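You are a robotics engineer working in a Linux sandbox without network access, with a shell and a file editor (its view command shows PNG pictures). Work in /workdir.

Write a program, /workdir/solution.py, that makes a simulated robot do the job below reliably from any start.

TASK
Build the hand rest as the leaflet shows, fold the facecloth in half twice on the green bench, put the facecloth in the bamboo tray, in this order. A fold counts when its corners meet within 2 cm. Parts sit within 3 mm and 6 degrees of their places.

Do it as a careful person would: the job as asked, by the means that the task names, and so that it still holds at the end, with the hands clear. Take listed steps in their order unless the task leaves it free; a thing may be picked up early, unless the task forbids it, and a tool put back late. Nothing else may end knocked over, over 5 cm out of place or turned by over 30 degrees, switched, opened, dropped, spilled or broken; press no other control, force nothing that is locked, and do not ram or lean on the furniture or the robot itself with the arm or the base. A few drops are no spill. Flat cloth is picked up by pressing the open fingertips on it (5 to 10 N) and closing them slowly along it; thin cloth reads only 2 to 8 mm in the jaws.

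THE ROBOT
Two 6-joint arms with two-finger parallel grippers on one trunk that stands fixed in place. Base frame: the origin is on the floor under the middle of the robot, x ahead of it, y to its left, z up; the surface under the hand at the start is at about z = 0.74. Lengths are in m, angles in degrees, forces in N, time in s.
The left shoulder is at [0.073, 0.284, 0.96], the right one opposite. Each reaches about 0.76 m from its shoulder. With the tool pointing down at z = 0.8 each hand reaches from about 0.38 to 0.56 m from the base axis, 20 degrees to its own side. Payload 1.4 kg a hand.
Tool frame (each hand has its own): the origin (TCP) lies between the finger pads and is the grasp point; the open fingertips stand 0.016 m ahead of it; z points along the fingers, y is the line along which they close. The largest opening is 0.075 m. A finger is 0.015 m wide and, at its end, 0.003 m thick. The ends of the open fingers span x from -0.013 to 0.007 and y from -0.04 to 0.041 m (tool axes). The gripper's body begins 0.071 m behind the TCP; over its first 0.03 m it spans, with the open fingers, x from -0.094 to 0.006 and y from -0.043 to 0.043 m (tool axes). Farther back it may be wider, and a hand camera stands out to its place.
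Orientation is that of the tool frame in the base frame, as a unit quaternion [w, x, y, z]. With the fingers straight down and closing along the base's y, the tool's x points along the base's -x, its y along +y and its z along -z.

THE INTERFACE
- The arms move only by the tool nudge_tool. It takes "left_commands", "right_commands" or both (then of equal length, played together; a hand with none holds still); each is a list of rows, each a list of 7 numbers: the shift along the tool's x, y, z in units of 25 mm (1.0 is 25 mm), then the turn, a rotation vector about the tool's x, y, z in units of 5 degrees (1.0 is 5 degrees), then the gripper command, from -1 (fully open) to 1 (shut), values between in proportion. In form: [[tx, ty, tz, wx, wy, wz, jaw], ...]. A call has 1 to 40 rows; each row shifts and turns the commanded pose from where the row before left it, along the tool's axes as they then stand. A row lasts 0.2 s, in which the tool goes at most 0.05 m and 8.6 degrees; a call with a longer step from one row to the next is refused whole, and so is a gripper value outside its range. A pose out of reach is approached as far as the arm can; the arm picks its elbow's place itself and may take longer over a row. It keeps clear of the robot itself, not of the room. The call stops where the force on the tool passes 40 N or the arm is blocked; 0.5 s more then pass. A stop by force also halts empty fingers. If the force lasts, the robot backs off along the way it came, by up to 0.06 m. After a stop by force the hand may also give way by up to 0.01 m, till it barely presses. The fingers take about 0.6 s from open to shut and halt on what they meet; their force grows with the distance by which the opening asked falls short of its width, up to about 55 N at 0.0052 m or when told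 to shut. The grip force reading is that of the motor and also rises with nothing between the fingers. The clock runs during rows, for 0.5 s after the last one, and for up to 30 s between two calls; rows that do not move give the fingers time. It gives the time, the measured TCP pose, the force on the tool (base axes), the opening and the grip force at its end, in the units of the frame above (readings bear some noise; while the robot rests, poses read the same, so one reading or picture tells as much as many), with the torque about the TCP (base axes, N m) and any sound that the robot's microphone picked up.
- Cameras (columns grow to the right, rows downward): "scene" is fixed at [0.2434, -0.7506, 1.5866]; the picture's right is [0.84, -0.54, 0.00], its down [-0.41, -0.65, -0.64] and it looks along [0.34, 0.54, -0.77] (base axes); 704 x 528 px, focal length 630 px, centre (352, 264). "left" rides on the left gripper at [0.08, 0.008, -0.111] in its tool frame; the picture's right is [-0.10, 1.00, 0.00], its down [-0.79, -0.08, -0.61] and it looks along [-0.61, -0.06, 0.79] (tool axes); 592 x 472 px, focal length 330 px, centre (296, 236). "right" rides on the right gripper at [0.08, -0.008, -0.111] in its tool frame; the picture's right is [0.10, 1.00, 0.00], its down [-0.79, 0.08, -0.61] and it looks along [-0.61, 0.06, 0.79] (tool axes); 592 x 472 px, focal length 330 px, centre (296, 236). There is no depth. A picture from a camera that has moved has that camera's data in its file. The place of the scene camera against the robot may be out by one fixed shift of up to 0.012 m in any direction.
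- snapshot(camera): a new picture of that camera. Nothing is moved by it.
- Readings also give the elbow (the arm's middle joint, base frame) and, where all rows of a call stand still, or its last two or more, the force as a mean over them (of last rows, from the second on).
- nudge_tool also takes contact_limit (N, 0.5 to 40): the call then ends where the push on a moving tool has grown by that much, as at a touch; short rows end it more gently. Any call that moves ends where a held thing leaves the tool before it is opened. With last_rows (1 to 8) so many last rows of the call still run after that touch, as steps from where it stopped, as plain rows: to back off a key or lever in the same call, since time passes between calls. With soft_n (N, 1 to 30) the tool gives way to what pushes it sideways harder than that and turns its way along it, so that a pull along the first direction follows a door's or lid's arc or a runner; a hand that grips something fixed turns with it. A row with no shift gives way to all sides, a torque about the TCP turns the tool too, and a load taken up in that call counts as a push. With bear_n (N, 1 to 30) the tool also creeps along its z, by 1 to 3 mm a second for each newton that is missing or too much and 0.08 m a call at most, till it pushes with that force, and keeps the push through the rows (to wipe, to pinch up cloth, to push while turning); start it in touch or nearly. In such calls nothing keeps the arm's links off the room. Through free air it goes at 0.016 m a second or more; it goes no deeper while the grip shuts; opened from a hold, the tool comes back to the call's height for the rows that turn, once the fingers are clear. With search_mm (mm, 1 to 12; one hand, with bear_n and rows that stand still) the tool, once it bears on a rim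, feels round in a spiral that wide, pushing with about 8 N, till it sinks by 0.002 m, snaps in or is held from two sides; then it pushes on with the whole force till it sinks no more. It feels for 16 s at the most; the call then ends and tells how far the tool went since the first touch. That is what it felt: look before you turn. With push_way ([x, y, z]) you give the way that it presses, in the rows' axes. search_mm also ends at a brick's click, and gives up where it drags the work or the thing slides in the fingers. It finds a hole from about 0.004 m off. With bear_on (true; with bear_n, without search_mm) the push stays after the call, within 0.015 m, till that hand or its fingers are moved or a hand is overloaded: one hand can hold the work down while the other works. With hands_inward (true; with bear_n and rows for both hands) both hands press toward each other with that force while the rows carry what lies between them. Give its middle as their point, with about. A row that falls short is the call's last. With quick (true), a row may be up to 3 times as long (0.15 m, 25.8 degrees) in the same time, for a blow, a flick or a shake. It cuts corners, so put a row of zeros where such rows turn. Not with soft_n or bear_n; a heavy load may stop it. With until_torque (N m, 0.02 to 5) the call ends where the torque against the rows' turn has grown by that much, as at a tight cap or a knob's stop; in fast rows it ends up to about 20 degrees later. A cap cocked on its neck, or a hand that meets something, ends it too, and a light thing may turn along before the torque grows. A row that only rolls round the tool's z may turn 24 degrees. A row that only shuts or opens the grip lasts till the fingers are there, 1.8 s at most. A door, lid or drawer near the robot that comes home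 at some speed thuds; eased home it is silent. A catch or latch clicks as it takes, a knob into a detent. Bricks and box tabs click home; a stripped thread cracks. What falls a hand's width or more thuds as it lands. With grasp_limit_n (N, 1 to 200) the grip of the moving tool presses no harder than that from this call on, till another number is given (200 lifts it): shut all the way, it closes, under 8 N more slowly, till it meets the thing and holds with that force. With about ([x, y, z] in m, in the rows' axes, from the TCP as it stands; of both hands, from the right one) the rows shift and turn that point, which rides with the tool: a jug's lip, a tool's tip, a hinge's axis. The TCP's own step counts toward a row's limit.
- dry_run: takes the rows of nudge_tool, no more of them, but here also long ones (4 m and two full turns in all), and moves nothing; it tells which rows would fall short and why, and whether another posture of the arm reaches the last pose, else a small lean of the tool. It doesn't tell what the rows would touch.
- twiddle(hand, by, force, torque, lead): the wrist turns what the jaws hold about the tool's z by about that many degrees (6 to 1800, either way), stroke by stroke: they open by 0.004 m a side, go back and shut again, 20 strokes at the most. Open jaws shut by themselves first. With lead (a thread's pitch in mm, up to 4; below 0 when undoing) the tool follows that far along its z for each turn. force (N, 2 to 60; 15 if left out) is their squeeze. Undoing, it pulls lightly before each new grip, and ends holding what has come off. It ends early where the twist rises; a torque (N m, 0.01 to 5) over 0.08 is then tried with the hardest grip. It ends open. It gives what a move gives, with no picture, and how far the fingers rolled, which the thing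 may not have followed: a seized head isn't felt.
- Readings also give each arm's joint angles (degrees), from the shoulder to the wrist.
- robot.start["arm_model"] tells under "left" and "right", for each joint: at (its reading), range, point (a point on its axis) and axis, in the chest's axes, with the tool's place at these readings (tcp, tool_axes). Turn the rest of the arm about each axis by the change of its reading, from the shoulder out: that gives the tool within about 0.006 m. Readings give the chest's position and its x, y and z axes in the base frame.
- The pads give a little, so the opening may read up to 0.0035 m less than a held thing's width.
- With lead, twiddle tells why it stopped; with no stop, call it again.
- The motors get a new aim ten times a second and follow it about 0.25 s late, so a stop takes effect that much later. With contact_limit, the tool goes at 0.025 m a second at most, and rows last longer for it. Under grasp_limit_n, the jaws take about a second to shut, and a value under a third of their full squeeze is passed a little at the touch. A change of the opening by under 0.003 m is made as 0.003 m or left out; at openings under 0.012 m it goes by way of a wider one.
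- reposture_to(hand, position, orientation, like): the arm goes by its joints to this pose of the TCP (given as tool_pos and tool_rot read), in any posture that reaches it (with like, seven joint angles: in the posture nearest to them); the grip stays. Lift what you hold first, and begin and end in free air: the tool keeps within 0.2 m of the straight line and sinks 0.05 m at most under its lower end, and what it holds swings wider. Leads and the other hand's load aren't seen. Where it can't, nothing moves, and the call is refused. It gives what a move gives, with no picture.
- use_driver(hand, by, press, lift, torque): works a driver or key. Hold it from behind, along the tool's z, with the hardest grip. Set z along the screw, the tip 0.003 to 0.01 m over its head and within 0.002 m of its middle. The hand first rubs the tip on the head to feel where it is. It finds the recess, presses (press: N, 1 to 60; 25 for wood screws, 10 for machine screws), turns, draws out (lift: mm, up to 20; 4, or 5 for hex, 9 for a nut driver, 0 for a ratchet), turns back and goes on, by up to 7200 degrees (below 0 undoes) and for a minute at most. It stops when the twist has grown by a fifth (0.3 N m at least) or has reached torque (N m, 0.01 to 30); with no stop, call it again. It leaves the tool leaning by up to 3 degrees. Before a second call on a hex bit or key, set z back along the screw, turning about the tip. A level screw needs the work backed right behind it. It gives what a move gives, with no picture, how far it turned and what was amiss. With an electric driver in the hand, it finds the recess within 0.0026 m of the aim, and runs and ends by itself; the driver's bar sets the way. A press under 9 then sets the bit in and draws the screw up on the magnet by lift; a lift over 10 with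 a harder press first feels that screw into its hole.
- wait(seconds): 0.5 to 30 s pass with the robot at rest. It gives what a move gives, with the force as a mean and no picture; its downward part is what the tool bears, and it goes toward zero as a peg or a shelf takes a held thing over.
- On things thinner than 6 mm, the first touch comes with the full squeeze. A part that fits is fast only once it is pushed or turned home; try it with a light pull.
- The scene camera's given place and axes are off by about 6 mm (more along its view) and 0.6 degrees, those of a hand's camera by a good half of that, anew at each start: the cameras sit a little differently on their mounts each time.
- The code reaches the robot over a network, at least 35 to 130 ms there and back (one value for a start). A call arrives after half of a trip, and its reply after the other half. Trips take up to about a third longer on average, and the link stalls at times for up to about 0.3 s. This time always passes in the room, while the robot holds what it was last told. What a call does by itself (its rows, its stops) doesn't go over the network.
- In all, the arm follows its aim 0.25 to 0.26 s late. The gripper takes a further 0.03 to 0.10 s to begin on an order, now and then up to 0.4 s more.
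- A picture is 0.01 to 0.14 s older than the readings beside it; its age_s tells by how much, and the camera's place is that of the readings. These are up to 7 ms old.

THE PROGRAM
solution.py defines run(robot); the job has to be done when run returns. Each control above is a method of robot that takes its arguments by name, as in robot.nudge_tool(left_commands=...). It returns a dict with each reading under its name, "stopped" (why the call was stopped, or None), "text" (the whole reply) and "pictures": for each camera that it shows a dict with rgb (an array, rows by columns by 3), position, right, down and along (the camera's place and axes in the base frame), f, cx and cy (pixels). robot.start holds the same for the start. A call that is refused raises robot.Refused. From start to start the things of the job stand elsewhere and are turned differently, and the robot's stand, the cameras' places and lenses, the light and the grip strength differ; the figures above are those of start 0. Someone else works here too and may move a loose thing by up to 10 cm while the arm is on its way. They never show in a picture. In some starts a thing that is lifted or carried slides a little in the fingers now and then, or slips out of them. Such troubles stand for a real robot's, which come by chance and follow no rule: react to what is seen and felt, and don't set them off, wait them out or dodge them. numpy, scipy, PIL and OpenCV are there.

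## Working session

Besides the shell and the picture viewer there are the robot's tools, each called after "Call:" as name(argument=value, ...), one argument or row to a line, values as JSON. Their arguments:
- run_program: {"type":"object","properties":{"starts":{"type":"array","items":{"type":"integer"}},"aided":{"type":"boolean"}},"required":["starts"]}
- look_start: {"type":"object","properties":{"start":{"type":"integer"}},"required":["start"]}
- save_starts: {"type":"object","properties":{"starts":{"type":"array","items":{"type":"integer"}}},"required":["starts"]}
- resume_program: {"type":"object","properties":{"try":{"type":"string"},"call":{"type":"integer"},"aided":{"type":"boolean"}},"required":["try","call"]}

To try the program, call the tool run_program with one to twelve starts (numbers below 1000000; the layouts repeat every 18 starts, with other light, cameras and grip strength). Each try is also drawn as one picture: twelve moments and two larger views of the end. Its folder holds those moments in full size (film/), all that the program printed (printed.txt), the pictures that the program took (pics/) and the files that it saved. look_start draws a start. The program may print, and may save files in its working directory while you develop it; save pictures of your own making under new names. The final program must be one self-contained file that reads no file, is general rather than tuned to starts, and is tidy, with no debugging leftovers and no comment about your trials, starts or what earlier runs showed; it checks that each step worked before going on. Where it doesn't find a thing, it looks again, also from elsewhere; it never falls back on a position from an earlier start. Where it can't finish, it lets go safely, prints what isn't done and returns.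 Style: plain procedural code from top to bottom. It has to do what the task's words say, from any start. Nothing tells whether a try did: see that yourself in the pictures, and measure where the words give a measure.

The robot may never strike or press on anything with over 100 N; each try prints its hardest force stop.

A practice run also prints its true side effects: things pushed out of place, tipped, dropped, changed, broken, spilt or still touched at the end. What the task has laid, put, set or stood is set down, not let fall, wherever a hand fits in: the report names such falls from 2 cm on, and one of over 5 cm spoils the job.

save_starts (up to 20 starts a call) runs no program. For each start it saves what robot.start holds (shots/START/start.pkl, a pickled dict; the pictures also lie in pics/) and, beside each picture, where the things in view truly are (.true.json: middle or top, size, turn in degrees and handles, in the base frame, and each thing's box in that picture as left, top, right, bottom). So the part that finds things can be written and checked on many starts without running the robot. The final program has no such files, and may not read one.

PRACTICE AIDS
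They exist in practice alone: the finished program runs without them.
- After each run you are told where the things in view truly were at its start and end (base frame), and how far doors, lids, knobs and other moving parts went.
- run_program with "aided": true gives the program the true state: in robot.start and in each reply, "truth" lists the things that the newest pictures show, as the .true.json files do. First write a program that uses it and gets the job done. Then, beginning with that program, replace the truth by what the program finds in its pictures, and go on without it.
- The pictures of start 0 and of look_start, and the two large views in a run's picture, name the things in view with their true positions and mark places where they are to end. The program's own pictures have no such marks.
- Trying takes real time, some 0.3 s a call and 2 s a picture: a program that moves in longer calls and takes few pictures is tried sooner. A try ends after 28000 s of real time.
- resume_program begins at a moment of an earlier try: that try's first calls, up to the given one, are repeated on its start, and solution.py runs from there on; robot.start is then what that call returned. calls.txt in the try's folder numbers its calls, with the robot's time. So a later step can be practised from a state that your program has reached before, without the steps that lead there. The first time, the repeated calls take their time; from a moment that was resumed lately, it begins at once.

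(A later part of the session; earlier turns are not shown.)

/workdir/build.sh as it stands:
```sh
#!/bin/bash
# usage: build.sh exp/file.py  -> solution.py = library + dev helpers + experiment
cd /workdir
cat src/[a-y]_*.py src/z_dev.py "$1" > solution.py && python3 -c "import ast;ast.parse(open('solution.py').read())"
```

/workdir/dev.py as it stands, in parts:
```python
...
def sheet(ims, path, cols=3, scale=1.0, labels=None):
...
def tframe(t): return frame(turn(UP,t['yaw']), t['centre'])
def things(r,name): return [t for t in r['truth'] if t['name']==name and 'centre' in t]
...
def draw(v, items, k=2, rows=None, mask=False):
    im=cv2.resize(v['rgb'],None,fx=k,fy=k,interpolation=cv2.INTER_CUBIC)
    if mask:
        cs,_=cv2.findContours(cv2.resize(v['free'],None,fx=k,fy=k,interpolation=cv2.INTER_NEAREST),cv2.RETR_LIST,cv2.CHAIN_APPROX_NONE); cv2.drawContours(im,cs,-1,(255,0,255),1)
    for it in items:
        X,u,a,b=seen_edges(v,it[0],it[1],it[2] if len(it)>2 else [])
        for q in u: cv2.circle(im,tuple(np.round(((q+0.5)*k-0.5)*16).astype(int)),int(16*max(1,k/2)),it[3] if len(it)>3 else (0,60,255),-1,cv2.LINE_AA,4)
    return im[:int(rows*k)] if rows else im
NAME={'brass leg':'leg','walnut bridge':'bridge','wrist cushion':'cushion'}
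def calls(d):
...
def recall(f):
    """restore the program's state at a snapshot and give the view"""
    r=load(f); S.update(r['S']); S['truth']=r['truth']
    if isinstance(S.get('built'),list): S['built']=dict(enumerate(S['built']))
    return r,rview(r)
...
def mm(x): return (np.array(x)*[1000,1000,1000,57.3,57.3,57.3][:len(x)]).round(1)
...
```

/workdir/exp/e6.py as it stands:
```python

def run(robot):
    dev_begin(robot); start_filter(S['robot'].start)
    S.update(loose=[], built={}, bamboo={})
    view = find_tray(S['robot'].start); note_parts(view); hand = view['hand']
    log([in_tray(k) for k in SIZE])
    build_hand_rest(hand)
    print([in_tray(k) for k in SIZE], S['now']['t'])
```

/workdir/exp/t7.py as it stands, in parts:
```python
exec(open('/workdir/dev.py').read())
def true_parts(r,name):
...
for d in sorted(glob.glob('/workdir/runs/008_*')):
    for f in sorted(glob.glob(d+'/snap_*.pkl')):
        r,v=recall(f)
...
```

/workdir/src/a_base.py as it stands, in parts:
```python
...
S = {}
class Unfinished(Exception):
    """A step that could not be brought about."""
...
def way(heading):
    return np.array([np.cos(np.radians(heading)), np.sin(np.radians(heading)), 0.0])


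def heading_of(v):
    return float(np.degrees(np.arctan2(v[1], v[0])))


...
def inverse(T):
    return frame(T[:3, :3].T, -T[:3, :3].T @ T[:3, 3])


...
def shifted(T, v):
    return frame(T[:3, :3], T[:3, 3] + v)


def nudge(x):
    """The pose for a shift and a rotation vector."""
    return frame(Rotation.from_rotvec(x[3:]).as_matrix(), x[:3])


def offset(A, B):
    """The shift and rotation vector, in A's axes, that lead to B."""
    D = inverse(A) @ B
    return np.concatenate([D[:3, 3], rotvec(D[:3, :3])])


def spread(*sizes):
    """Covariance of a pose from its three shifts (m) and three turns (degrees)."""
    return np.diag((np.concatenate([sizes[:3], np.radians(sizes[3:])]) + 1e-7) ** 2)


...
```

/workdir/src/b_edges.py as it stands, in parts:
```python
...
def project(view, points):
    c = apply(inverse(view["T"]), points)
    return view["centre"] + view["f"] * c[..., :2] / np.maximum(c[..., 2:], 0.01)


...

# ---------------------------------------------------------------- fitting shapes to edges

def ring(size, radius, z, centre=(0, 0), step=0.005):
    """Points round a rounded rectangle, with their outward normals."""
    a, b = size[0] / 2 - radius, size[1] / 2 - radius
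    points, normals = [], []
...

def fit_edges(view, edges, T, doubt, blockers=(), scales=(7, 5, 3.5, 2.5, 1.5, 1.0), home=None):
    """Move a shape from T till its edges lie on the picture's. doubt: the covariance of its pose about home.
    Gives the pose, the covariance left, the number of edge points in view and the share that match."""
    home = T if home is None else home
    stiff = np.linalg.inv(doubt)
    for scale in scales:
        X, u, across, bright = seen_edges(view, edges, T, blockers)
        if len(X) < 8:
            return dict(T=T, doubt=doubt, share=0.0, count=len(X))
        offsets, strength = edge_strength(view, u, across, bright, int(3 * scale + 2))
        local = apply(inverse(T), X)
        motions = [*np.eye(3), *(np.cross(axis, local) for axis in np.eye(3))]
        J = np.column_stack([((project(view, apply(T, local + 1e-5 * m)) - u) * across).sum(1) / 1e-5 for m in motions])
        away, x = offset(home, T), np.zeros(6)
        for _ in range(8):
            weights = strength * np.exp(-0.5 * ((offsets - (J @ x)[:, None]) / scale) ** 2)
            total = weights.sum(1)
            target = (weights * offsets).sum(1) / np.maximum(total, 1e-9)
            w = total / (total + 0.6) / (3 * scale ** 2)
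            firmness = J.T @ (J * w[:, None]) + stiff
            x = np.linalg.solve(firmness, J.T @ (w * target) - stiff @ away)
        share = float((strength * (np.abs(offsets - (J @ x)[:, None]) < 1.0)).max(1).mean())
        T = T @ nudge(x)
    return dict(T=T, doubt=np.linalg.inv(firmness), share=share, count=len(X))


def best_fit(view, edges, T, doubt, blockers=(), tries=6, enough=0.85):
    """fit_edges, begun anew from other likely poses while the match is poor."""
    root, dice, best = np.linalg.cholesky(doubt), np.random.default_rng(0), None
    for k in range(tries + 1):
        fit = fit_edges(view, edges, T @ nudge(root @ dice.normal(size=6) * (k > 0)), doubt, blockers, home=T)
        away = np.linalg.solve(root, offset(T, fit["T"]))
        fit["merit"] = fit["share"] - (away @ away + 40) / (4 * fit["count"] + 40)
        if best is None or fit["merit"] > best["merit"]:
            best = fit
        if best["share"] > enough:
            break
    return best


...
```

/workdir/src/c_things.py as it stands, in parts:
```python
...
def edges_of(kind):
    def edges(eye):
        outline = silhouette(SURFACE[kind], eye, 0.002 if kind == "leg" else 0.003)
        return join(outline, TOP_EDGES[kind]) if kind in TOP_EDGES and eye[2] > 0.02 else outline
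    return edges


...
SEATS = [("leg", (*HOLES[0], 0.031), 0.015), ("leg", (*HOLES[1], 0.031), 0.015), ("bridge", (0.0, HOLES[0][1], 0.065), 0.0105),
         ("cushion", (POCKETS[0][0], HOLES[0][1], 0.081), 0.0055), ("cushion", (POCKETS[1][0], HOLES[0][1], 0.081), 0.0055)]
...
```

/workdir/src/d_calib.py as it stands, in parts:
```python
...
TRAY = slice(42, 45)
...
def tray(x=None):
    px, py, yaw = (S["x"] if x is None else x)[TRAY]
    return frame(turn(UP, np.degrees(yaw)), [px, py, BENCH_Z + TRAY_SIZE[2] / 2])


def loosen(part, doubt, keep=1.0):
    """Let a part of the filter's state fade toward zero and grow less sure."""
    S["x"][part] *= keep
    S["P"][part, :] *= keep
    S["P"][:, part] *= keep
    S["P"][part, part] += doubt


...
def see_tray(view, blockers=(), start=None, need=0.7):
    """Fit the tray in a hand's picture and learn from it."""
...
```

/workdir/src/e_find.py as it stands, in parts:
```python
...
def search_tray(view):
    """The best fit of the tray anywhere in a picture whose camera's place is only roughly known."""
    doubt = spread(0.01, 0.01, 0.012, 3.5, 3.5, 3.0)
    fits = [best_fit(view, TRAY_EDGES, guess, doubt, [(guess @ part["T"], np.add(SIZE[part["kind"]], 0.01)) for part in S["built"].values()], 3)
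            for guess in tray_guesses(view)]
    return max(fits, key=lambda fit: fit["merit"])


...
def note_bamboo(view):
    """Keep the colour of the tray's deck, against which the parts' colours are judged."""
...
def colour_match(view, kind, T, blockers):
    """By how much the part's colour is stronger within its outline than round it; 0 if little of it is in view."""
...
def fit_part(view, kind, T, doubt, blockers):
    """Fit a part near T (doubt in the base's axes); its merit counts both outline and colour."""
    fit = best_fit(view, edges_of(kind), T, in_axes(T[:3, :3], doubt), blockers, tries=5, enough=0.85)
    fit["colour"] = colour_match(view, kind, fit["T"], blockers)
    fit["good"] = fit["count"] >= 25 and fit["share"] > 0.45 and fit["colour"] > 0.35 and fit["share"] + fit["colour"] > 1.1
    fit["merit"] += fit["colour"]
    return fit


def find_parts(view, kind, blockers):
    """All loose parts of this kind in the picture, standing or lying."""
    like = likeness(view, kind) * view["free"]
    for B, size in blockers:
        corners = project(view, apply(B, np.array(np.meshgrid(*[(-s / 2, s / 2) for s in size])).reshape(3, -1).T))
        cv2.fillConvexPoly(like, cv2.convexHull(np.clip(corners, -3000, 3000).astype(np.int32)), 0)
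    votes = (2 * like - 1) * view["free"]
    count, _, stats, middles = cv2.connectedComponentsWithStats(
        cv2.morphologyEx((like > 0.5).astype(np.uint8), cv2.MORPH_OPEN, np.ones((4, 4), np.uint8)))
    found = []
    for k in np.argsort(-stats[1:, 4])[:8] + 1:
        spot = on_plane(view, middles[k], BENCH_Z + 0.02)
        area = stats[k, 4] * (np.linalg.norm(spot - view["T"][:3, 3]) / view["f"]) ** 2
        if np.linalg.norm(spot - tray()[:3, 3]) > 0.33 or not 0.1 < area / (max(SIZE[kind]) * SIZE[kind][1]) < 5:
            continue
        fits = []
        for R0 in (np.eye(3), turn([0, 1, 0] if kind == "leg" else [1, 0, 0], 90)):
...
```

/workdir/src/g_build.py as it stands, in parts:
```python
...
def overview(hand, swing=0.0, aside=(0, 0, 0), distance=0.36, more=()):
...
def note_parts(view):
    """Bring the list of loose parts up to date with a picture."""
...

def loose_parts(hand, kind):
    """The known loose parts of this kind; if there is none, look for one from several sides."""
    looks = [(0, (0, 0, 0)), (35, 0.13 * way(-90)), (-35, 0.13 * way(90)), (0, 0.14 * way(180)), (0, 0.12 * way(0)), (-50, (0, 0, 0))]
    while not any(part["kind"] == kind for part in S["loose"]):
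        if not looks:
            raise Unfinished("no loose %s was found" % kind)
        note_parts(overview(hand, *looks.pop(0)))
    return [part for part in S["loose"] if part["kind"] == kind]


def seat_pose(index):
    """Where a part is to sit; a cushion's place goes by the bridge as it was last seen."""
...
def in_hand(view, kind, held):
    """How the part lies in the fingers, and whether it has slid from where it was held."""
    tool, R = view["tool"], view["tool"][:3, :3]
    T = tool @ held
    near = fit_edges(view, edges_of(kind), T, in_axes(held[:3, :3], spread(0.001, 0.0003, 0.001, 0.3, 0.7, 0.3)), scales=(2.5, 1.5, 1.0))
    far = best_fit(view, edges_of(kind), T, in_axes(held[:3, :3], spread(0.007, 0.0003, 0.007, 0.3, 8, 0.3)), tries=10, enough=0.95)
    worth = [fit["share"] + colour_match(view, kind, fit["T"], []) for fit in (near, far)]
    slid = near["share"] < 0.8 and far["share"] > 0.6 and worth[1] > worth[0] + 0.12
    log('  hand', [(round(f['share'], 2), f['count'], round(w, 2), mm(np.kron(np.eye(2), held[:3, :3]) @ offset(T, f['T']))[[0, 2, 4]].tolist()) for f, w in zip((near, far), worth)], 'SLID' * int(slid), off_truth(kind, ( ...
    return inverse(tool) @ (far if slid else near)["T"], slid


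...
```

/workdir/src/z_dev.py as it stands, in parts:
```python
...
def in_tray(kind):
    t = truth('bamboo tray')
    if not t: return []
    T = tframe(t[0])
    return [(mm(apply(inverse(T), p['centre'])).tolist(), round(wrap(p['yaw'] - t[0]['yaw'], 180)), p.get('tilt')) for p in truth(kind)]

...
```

View /workdir/pics/a.png

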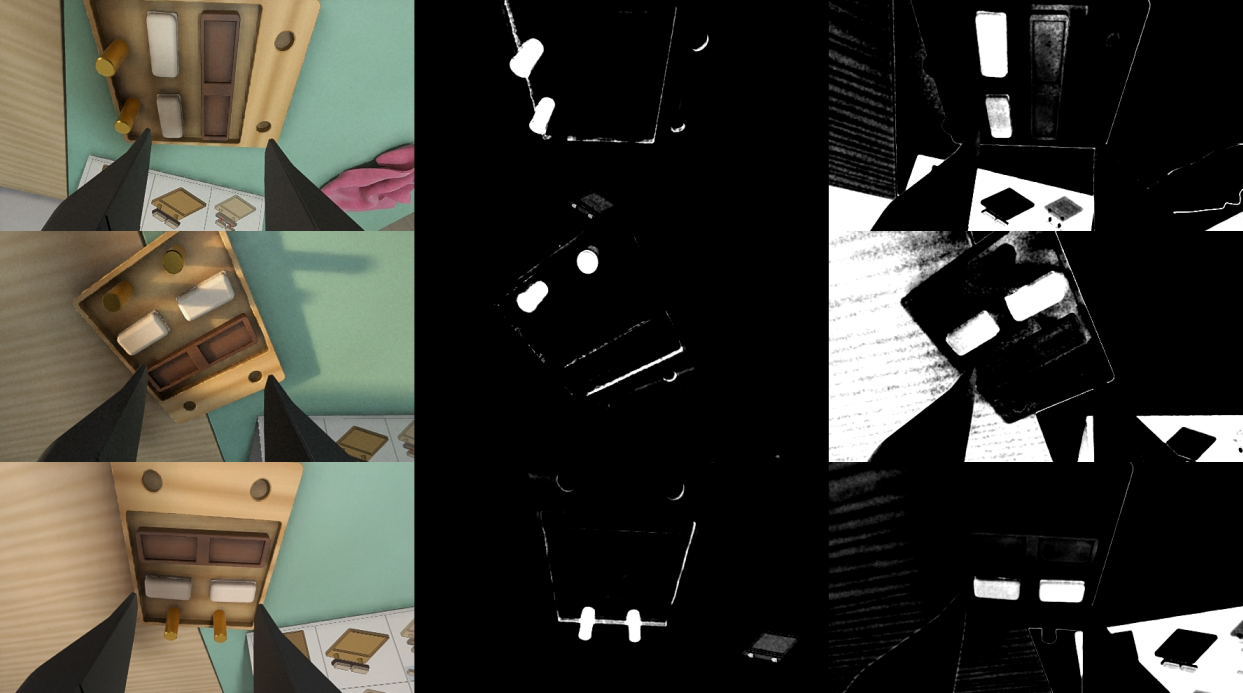

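```bash
cd /workdir && sed -i 's/cv2.MORPH_OPEN, np.ones((4, 4), np.uint8)))/cv2.MORPH_OPEN, np.ones((7, 7), np.uint8)))/' src/e_find.py && cat > exp/t8.py <<'E'
exec(open('/workdir/dev.py').read())
ims=[]
def log(*a): print(*a)
for n in (1,12,5):
    d=f'/workdir/runs/008_start{n}'
    f=sorted(glob.glob(d+'/snap_*.pkl'))[0]
    r,v=recall(f); S['loose']=[]
    fit=search_tray(v); loosen(TRAY,np.eye(3),0.0); S['x'][TRAY]=[*fit['T'][:2,3],np.radians(heading_of(fit['T'][:3,0]))]
    see_tray(v,start=fit['T']); note_bamboo(v); print(n)
    t=things(r,'bamboo tray')[0]
    T=max((tray()@inverse(tframe(t))@tframe(p) for p in things(r,'wrist cushion')),key=lambda T:(inverse(tray())@T)[0,3])
    for dx in range(-6,16,3):
        T1=shifted(T,tray()[:3,0]*dx/1000)
        for sc in ((7,5,3.5,2.5,1.5,1),(2.5,1.5,1)):
            fit=fit_edges(v,edges_of('cushion'),T1,spread(.005,.005,.001,.5,.5,6),scales=sc)
            print(dx,round(fit['share'],2),round(colour_match(v,'cushion',fit['T'],[]),2),mm(offset(T,fit['T'])),end='   ')
        print()
    im=draw(v,[(edges_of('cushion'),T)],k=5); c=project(v,T[:3,3])*5
    ims.append(im[int(c[1])-220:int(c[1])+220,int(c[0])-200:int(c[0])+200])
sheet(ims,'/workdir/pics/a.png',3,1)
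E
python3 exp/t8.py
```

```text
1
-6 0.69 0.89 [ 8.1 -1.7 -0.  -0.1  0.  -2.2]   -6 0.71 0.85 [ 0.1 -0.5 -0.3 -0.1  0.1 -1.2]   
-3 0.69 0.88 [ 8.2 -1.7 -0.1 -0.1  0.  -2.2]   -3 0.7 0.85 [ 0.3 -0.6 -0.4 -0.1  0.1 -1.2]   
0 0.7 0.88 [ 8.3 -1.7 -0.2 -0.1  0.  -2.2]   0 0.72 0.85 [ 0.4 -0.6 -0.5 -0.1  0.1 -1.2]   
3 0.69 0.88 [ 8.4 -1.7 -0.3 -0.1  0.  -2.2]   3 0.7 0.88 [ 8.4 -1.7 -0.2 -0.1  0.  -2.2]   
6 0.69 0.88 [ 8.5 -1.7 -0.3 -0.1  0.  -2.2]   6 0.7 0.88 [ 8.5 -1.7 -0.3 -0.1  0.  -2.2]   
9 0.68 0.88 [ 8.6 -1.8 -0.4 -0.1  0.  -2.2]   9 0.7 0.88 [ 8.6 -1.8 -0.4 -0.1  0.  -2.2]   
12 0.69 0.87 [ 8.7 -1.8 -0.5 -0.1  0.  -2.2]   12 0.7 0.87 [ 8.7 -1.8 -0.5 -0.1  0.  -2.2]   
15 0.71 0.87 [ 8.8 -1.8 -0.6 -0.1  0.  -2.2]   15 0.72 0.87 [ 8.8 -1.8 -0.6 -0.1  0.  -2.1]   
12
-6 0.94 0.94 [-0.2  0.2 -0.1 -0.   0.1  0.2]   -6 0.94 0.94 [-0.2  0.2 -0.1 -0.   0.1  0.2]   
-3 0.94 0.94 [-0.1  0.2 -0.2 -0.   0.1  0.2]   -3 0.94 0.94 [-0.1  0.2 -0.2 -0.   0.1  0.2]   
0 0.81 0.92 [12.6  0.2  0.5 -0.1 -0.1  1. ]   0 0.94 0.94 [ 0.   0.2 -0.2 -0.   0.1  0.2]   
3 0.82 0.92 [12.8  0.2  0.4 -0.1 -0.1  0.9]   3 0.94 0.95 [ 0.1  0.2 -0.3 -0.   0.1  0.2]   
6 0.83 0.92 [13.   0.2  0.3 -0.1 -0.1  0.9]   6 0.82 0.92 [13.   0.2  0.3 -0.1 -0.1  0.9]   
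9 0.83 0.92 [13.2  0.3  0.2 -0.1 -0.1  1. ]   9 0.83 0.92 [13.2  0.3  0.2 -0.1 -0.1  1. ]   
12 0.83 0.92 [13.3  0.2  0.2 -0.1 -0.2  1.1]   12 0.83 0.92 [13.3  0.2  0.2 -0.1 -0.2  1.1]   
15 0.83 0.92 [13.5  0.3  0.1 -0.1 -0.2  1. ]   15 0.84 0.92 [13.5  0.2  0.1 -0.1 -0.2  1.1]   
5
-6 0.93 1.0 [-0.5  0.7 -0.  -0.   0.  -0.1]   -6 0.93 1.0 [-0.5  0.7 -0.  -0.   0.  -0.1]   
-3 0.92 1.0 [-0.4  0.8 -0.1 -0.   0.   0.1]   -3 0.93 1.0 [-0.4  0.7 -0.1 -0.   0.  -0. ]   
0 0.85 0.95 [ 8.3  0.7  0.2  0.  -0.  -0.5]   0 0.92 1.0 [-0.3  0.7 -0.1 -0.   0.   0. ]   
3 0.85 0.95 [ 8.4  0.6  0.2  0.  -0.  -0.7]   3 0.86 0.95 [ 8.4  0.7  0.2  0.  -0.  -0.6]   
6 0.85 0.95 [ 8.5  0.6  0.1  0.  -0.  -0.8]   6 0.85 0.95 [ 8.5  0.6  0.1  0.  -0.  -0.7]   
9 0.85 0.95 [ 8.6  0.7  0.1  0.  -0.  -0.6]   9 0.84 0.95 [ 8.6  0.7  0.1  0.  -0.  -0.5]   
12 0.84 0.95 [ 8.7  0.7  0.   0.  -0.  -0.5]   12 0.84 0.95 [ 8.7  0.7  0.   0.  -0.  -0.5]   
15 0.84 0.95 [ 8.8  0.7 -0.1  0.  -0.  -0.5]   15 0.84 0.95 [ 8.8  0.7 -0.1  0.  -0.  -0.5]   
```

View /workdir/pics/a.png

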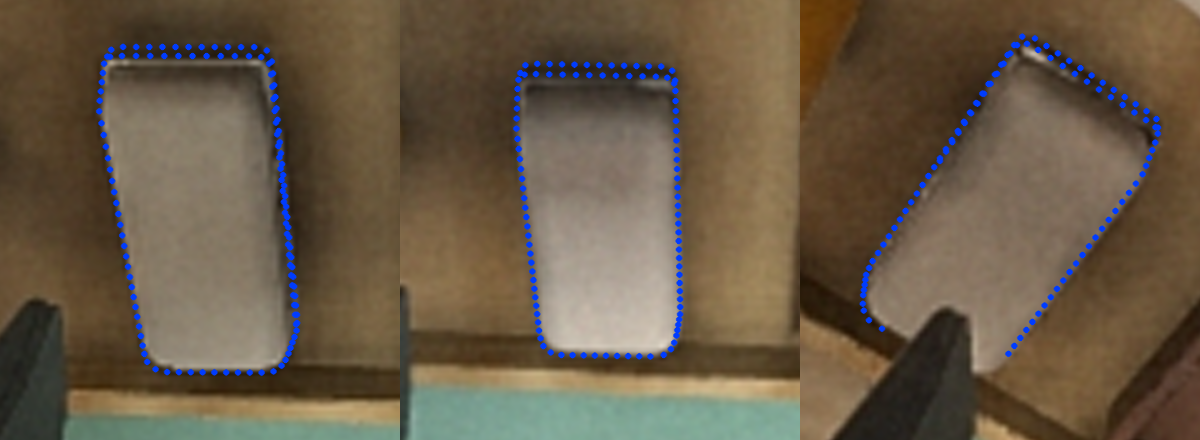

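```bash
cd /workdir && python3 - <<'E'
p='/workdir/src/b_edges.py'; s=open(p).read()
s=s.replace('''def fit_edges(view, edges, T, doubt, blockers=(), scales=(7, 5, 3.5, 2.5, 1.5, 1.0), home=None):''','''def fit_edges(view, edges, T, doubt, blockers=(), scales=SCALES, home=None):''')
s=s.replace('''# ---------------------------------------------------------------- fitting shapes to edges
''','''# ---------------------------------------------------------------- fitting shapes to edges

SCALES = (7, 5, 3.5, 2.5, 1.5, 1.0)

''')
s=s.replace('''def best_fit(view, edges, T, doubt, blockers=(), tries=6, enough=0.85):
    """fit_edges, begun anew from other likely poses while the match is poor."""
    root, dice, best = np.linalg.cholesky(doubt), np.random.default_rng(0), None
    for k in range(tries + 1):
        fit = fit_edges(view, edges, T @ nudge(root @ dice.normal(size=6) * (k > 0)), doubt, blockers, home=T)
''','''def best_fit(view, edges, T, doubt, blockers=(), tries=6, enough=0.85, lengthwise=()):
    """fit_edges, begun anew from other likely poses while the match is poor; finely from these steps along its x."""
    root, dice, best = np.linalg.cholesky(doubt), np.random.default_rng(0), None
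    starts = [(root @ dice.normal(size=6) * (k > 0), SCALES) for k in range(tries + 1)]
    starts[1:1] = [(root[:, 0] * step, SCALES[3:]) for step in lengthwise]
    for x, scales in starts:
        fit = fit_edges(view, edges, T @ nudge(x), doubt, blockers, scales, T)
''')
open(p,'w').write(s)
p='/workdir/src/e_find.py'; s=open(p).read()
s=s.replace('''blockers, tries=5, enough=0.85)''','''blockers, 3, 0.92, (0, -0.8, 0.8, -1.6, 1.6))''')
open(p,'w').write(s)
p='/workdir/src/g_build.py'; s=open(p).read()
s=s.replace('''tries=10, enough=0.95)''','''(), 8, 0.95, (-0.5, 0.5, -1, 1))''')
s=s.replace('''def loose_parts(hand, kind):
    """The known loose parts of this kind; if there is none, look for one from several sides."""
    looks = [(0, (0, 0, 0)), (35, 0.13 * way(-90)), (-35, 0.13 * way(90)), (0, 0.14 * way(180)), (0, 0.12 * way(0)), (-50, (0, 0, 0))]
    while not any(part["kind"] == kind for part in S["loose"]):
        if not looks:
            raise Unfinished("no loose %s was found" % kind)
        note_parts(overview(hand, *looks.pop(0)))
    return [part for part in S["loose"] if part["kind"] == kind]
''','''def loose_parts(hand, kind):
    """The known loose parts of this kind; while parts are missing, look for them from several sides."""
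    looks = [(30, (0, 0, 0)), (-30, (0, 0, 0)), (35, 0.13 * way(-90)), (-35, 0.13 * way(90)), (0, 0.14 * way(180)), (0, 0.12 * way(0))]
    for count, (swing, aside) in enumerate(looks + [(None, None)]):
        parts = [part for part in S["loose"] if part["kind"] == kind]
        if parts and (count >= 2 or len(S["loose"]) + len(S["built"]) == len(SEATS)):
            return parts
        if swing is None:
            raise Unfinished("no loose %s was found" % kind)
        note_parts(overview(hand, swing, aside))
''')
open(p,'w').write(s)
E
cat > exp/t8.py <<'E'
exec(open('/workdir/dev.py').read())
import time
def log(*a): print(*a)
for d in sorted(glob.glob('/workdir/runs/008_*')):
    f=sorted(glob.glob(d+'/snap_*.pkl'))[0]
    r,v=recall(f); S['loose']=[]
    fit=search_tray(v); loosen(TRAY,np.eye(3),0.0); S['x'][TRAY]=[*fit['T'][:2,3],np.radians(heading_of(fit['T'][:3,0]))]
    see_tray(v,start=fit['T']); note_bamboo(v); print(d[-8:],end=''); t=time.time(); note_parts(v)
print(time.time()-t)
E
python3 exp/t8.py; ./build.sh exp/e6.py
```

```text
8_start1  loose [('l', [-49.4, -115.4, 30.8], 1.0), ('l', [40.1, -115.4, 30.7], 1.0), ('b', [-0.2, 24.8, 6.3], 1.0), ('c', [-55.7, -51.9, 7.4], 1.0), ('c', [57.3, -52.4, 7.6], 1.0)]
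_start12  loose [('l', [-49.4, -115.4, 30.7], 1.0), ('l', [41.1, -115.1, 30.7], 1.0), ('b', [0.2, 25.4, 5.0], 1.0), ('c', [-56.0, -51.8, 7.6], 1.0), ('c', [57.0, -51.8, 7.8], 1.0)]
_start13  loose [('l', [46.0, -121.3, 31.2], 1.0), ('l', [-46.9, -120.7, 31.4], 1.0), ('b', [5.1, 22.5, 6.5], 1.0), ('c', [62.1, -56.5, 8.9], 1.0), ('c', [-55.0, -55.9, 8.8], 1.0)]
_start14  loose [('l', [39.6, -115.9, 30.6], 1.0), ('l', [-50.1, -115.7, 30.6], 1.0), ('b', [0.1, 24.3, 5.7], 1.0), ('c', [-56.8, -51.9, 7.9], 1.0), ('c', [56.0, -52.1, 7.4], 1.0)]
_start15  loose [('l', [39.5, -115.4, 30.9], 1.0), ('l', [-50.4, -115.7, 30.8], 1.0), ('b', [0.2, 24.8, 6.0], 1.0), ('c', [-57.0, -51.3, 8.0], 1.0), ('c', [56.1, -51.0, 7.2], 1.0)]
_start16  loose [('l', [-49.3, -115.4, 30.8], 1.0), ('l', [41.3, -114.1, 30.9], 1.0), ('b', [-0.1, 24.8, 5.7], 1.0), ('c', [-56.1, -51.9, 7.7], 1.0), ('c', [56.8, -51.9, 8.0], 1.0)]
_start17  loose [('l', [40.9, -115.3, 30.5], 1.0), ('l', [-49.4, -115.7, 30.5], 1.0), ('b', [-0.1, 24.9, 5.7], 1.0), ('c', [-56.1, -51.8, 7.7], 1.0), ('c', [56.9, -51.8, 8.2], 1.0)]
8_start2  loose [('l', [40.5, -116.0, 30.5], 1.0), ('l', [-49.2, -116.6, 30.5], 1.0), ('b', [-0.0, 24.7, 6.0], 1.0), ('c', [57.6, -52.0, 7.6], 1.0), ('c', [-56.8, -51.6, 8.1], 1.0)]
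8_start3  loose [('l', [39.4, -116.0, 30.4], 1.0), ('l', [-50.2, -117.0, 30.7], 1.0), ('b', [0.2, 24.6, 6.1], 1.0), ('c', [55.9, -52.3, 7.3], 1.0), ('c', [-57.3, -52.0, 7.9], 1.0)]
8_start5  loose [('l', [-49.0, -115.2, 31.2], 1.0), ('l', [40.5, -115.1, 30.9], 1.0), ('b', [0.3, 25.2, 5.5], 1.0), ('c', [57.2, -51.3, 7.9], 1.0), ('c', [-55.9, -50.6, 7.3], 1.0)]
8_start6  loose [('l', [-49.8, -115.6, 30.7], 1.0), ('l', [39.8, -115.6, 30.7], 1.0), ('b', [-0.0, 24.5, 5.6], 1.0), ('c', [57.3, -51.8, 7.7], 1.0), ('c', [-56.7, -51.9, 7.8], 1.0)]
8_start8  loose [('l', [-50.3, -115.0, 30.9], 1.0), ('l', [39.2, -114.5, 31.1], 1.0), ('b', [0.4, 25.1, 5.7], 1.0), ('c', [-57.0, -51.3, 7.7], 1.0), ('c', [56.7, -51.2, 7.8], 1.0)]
1.2050342559814453
```

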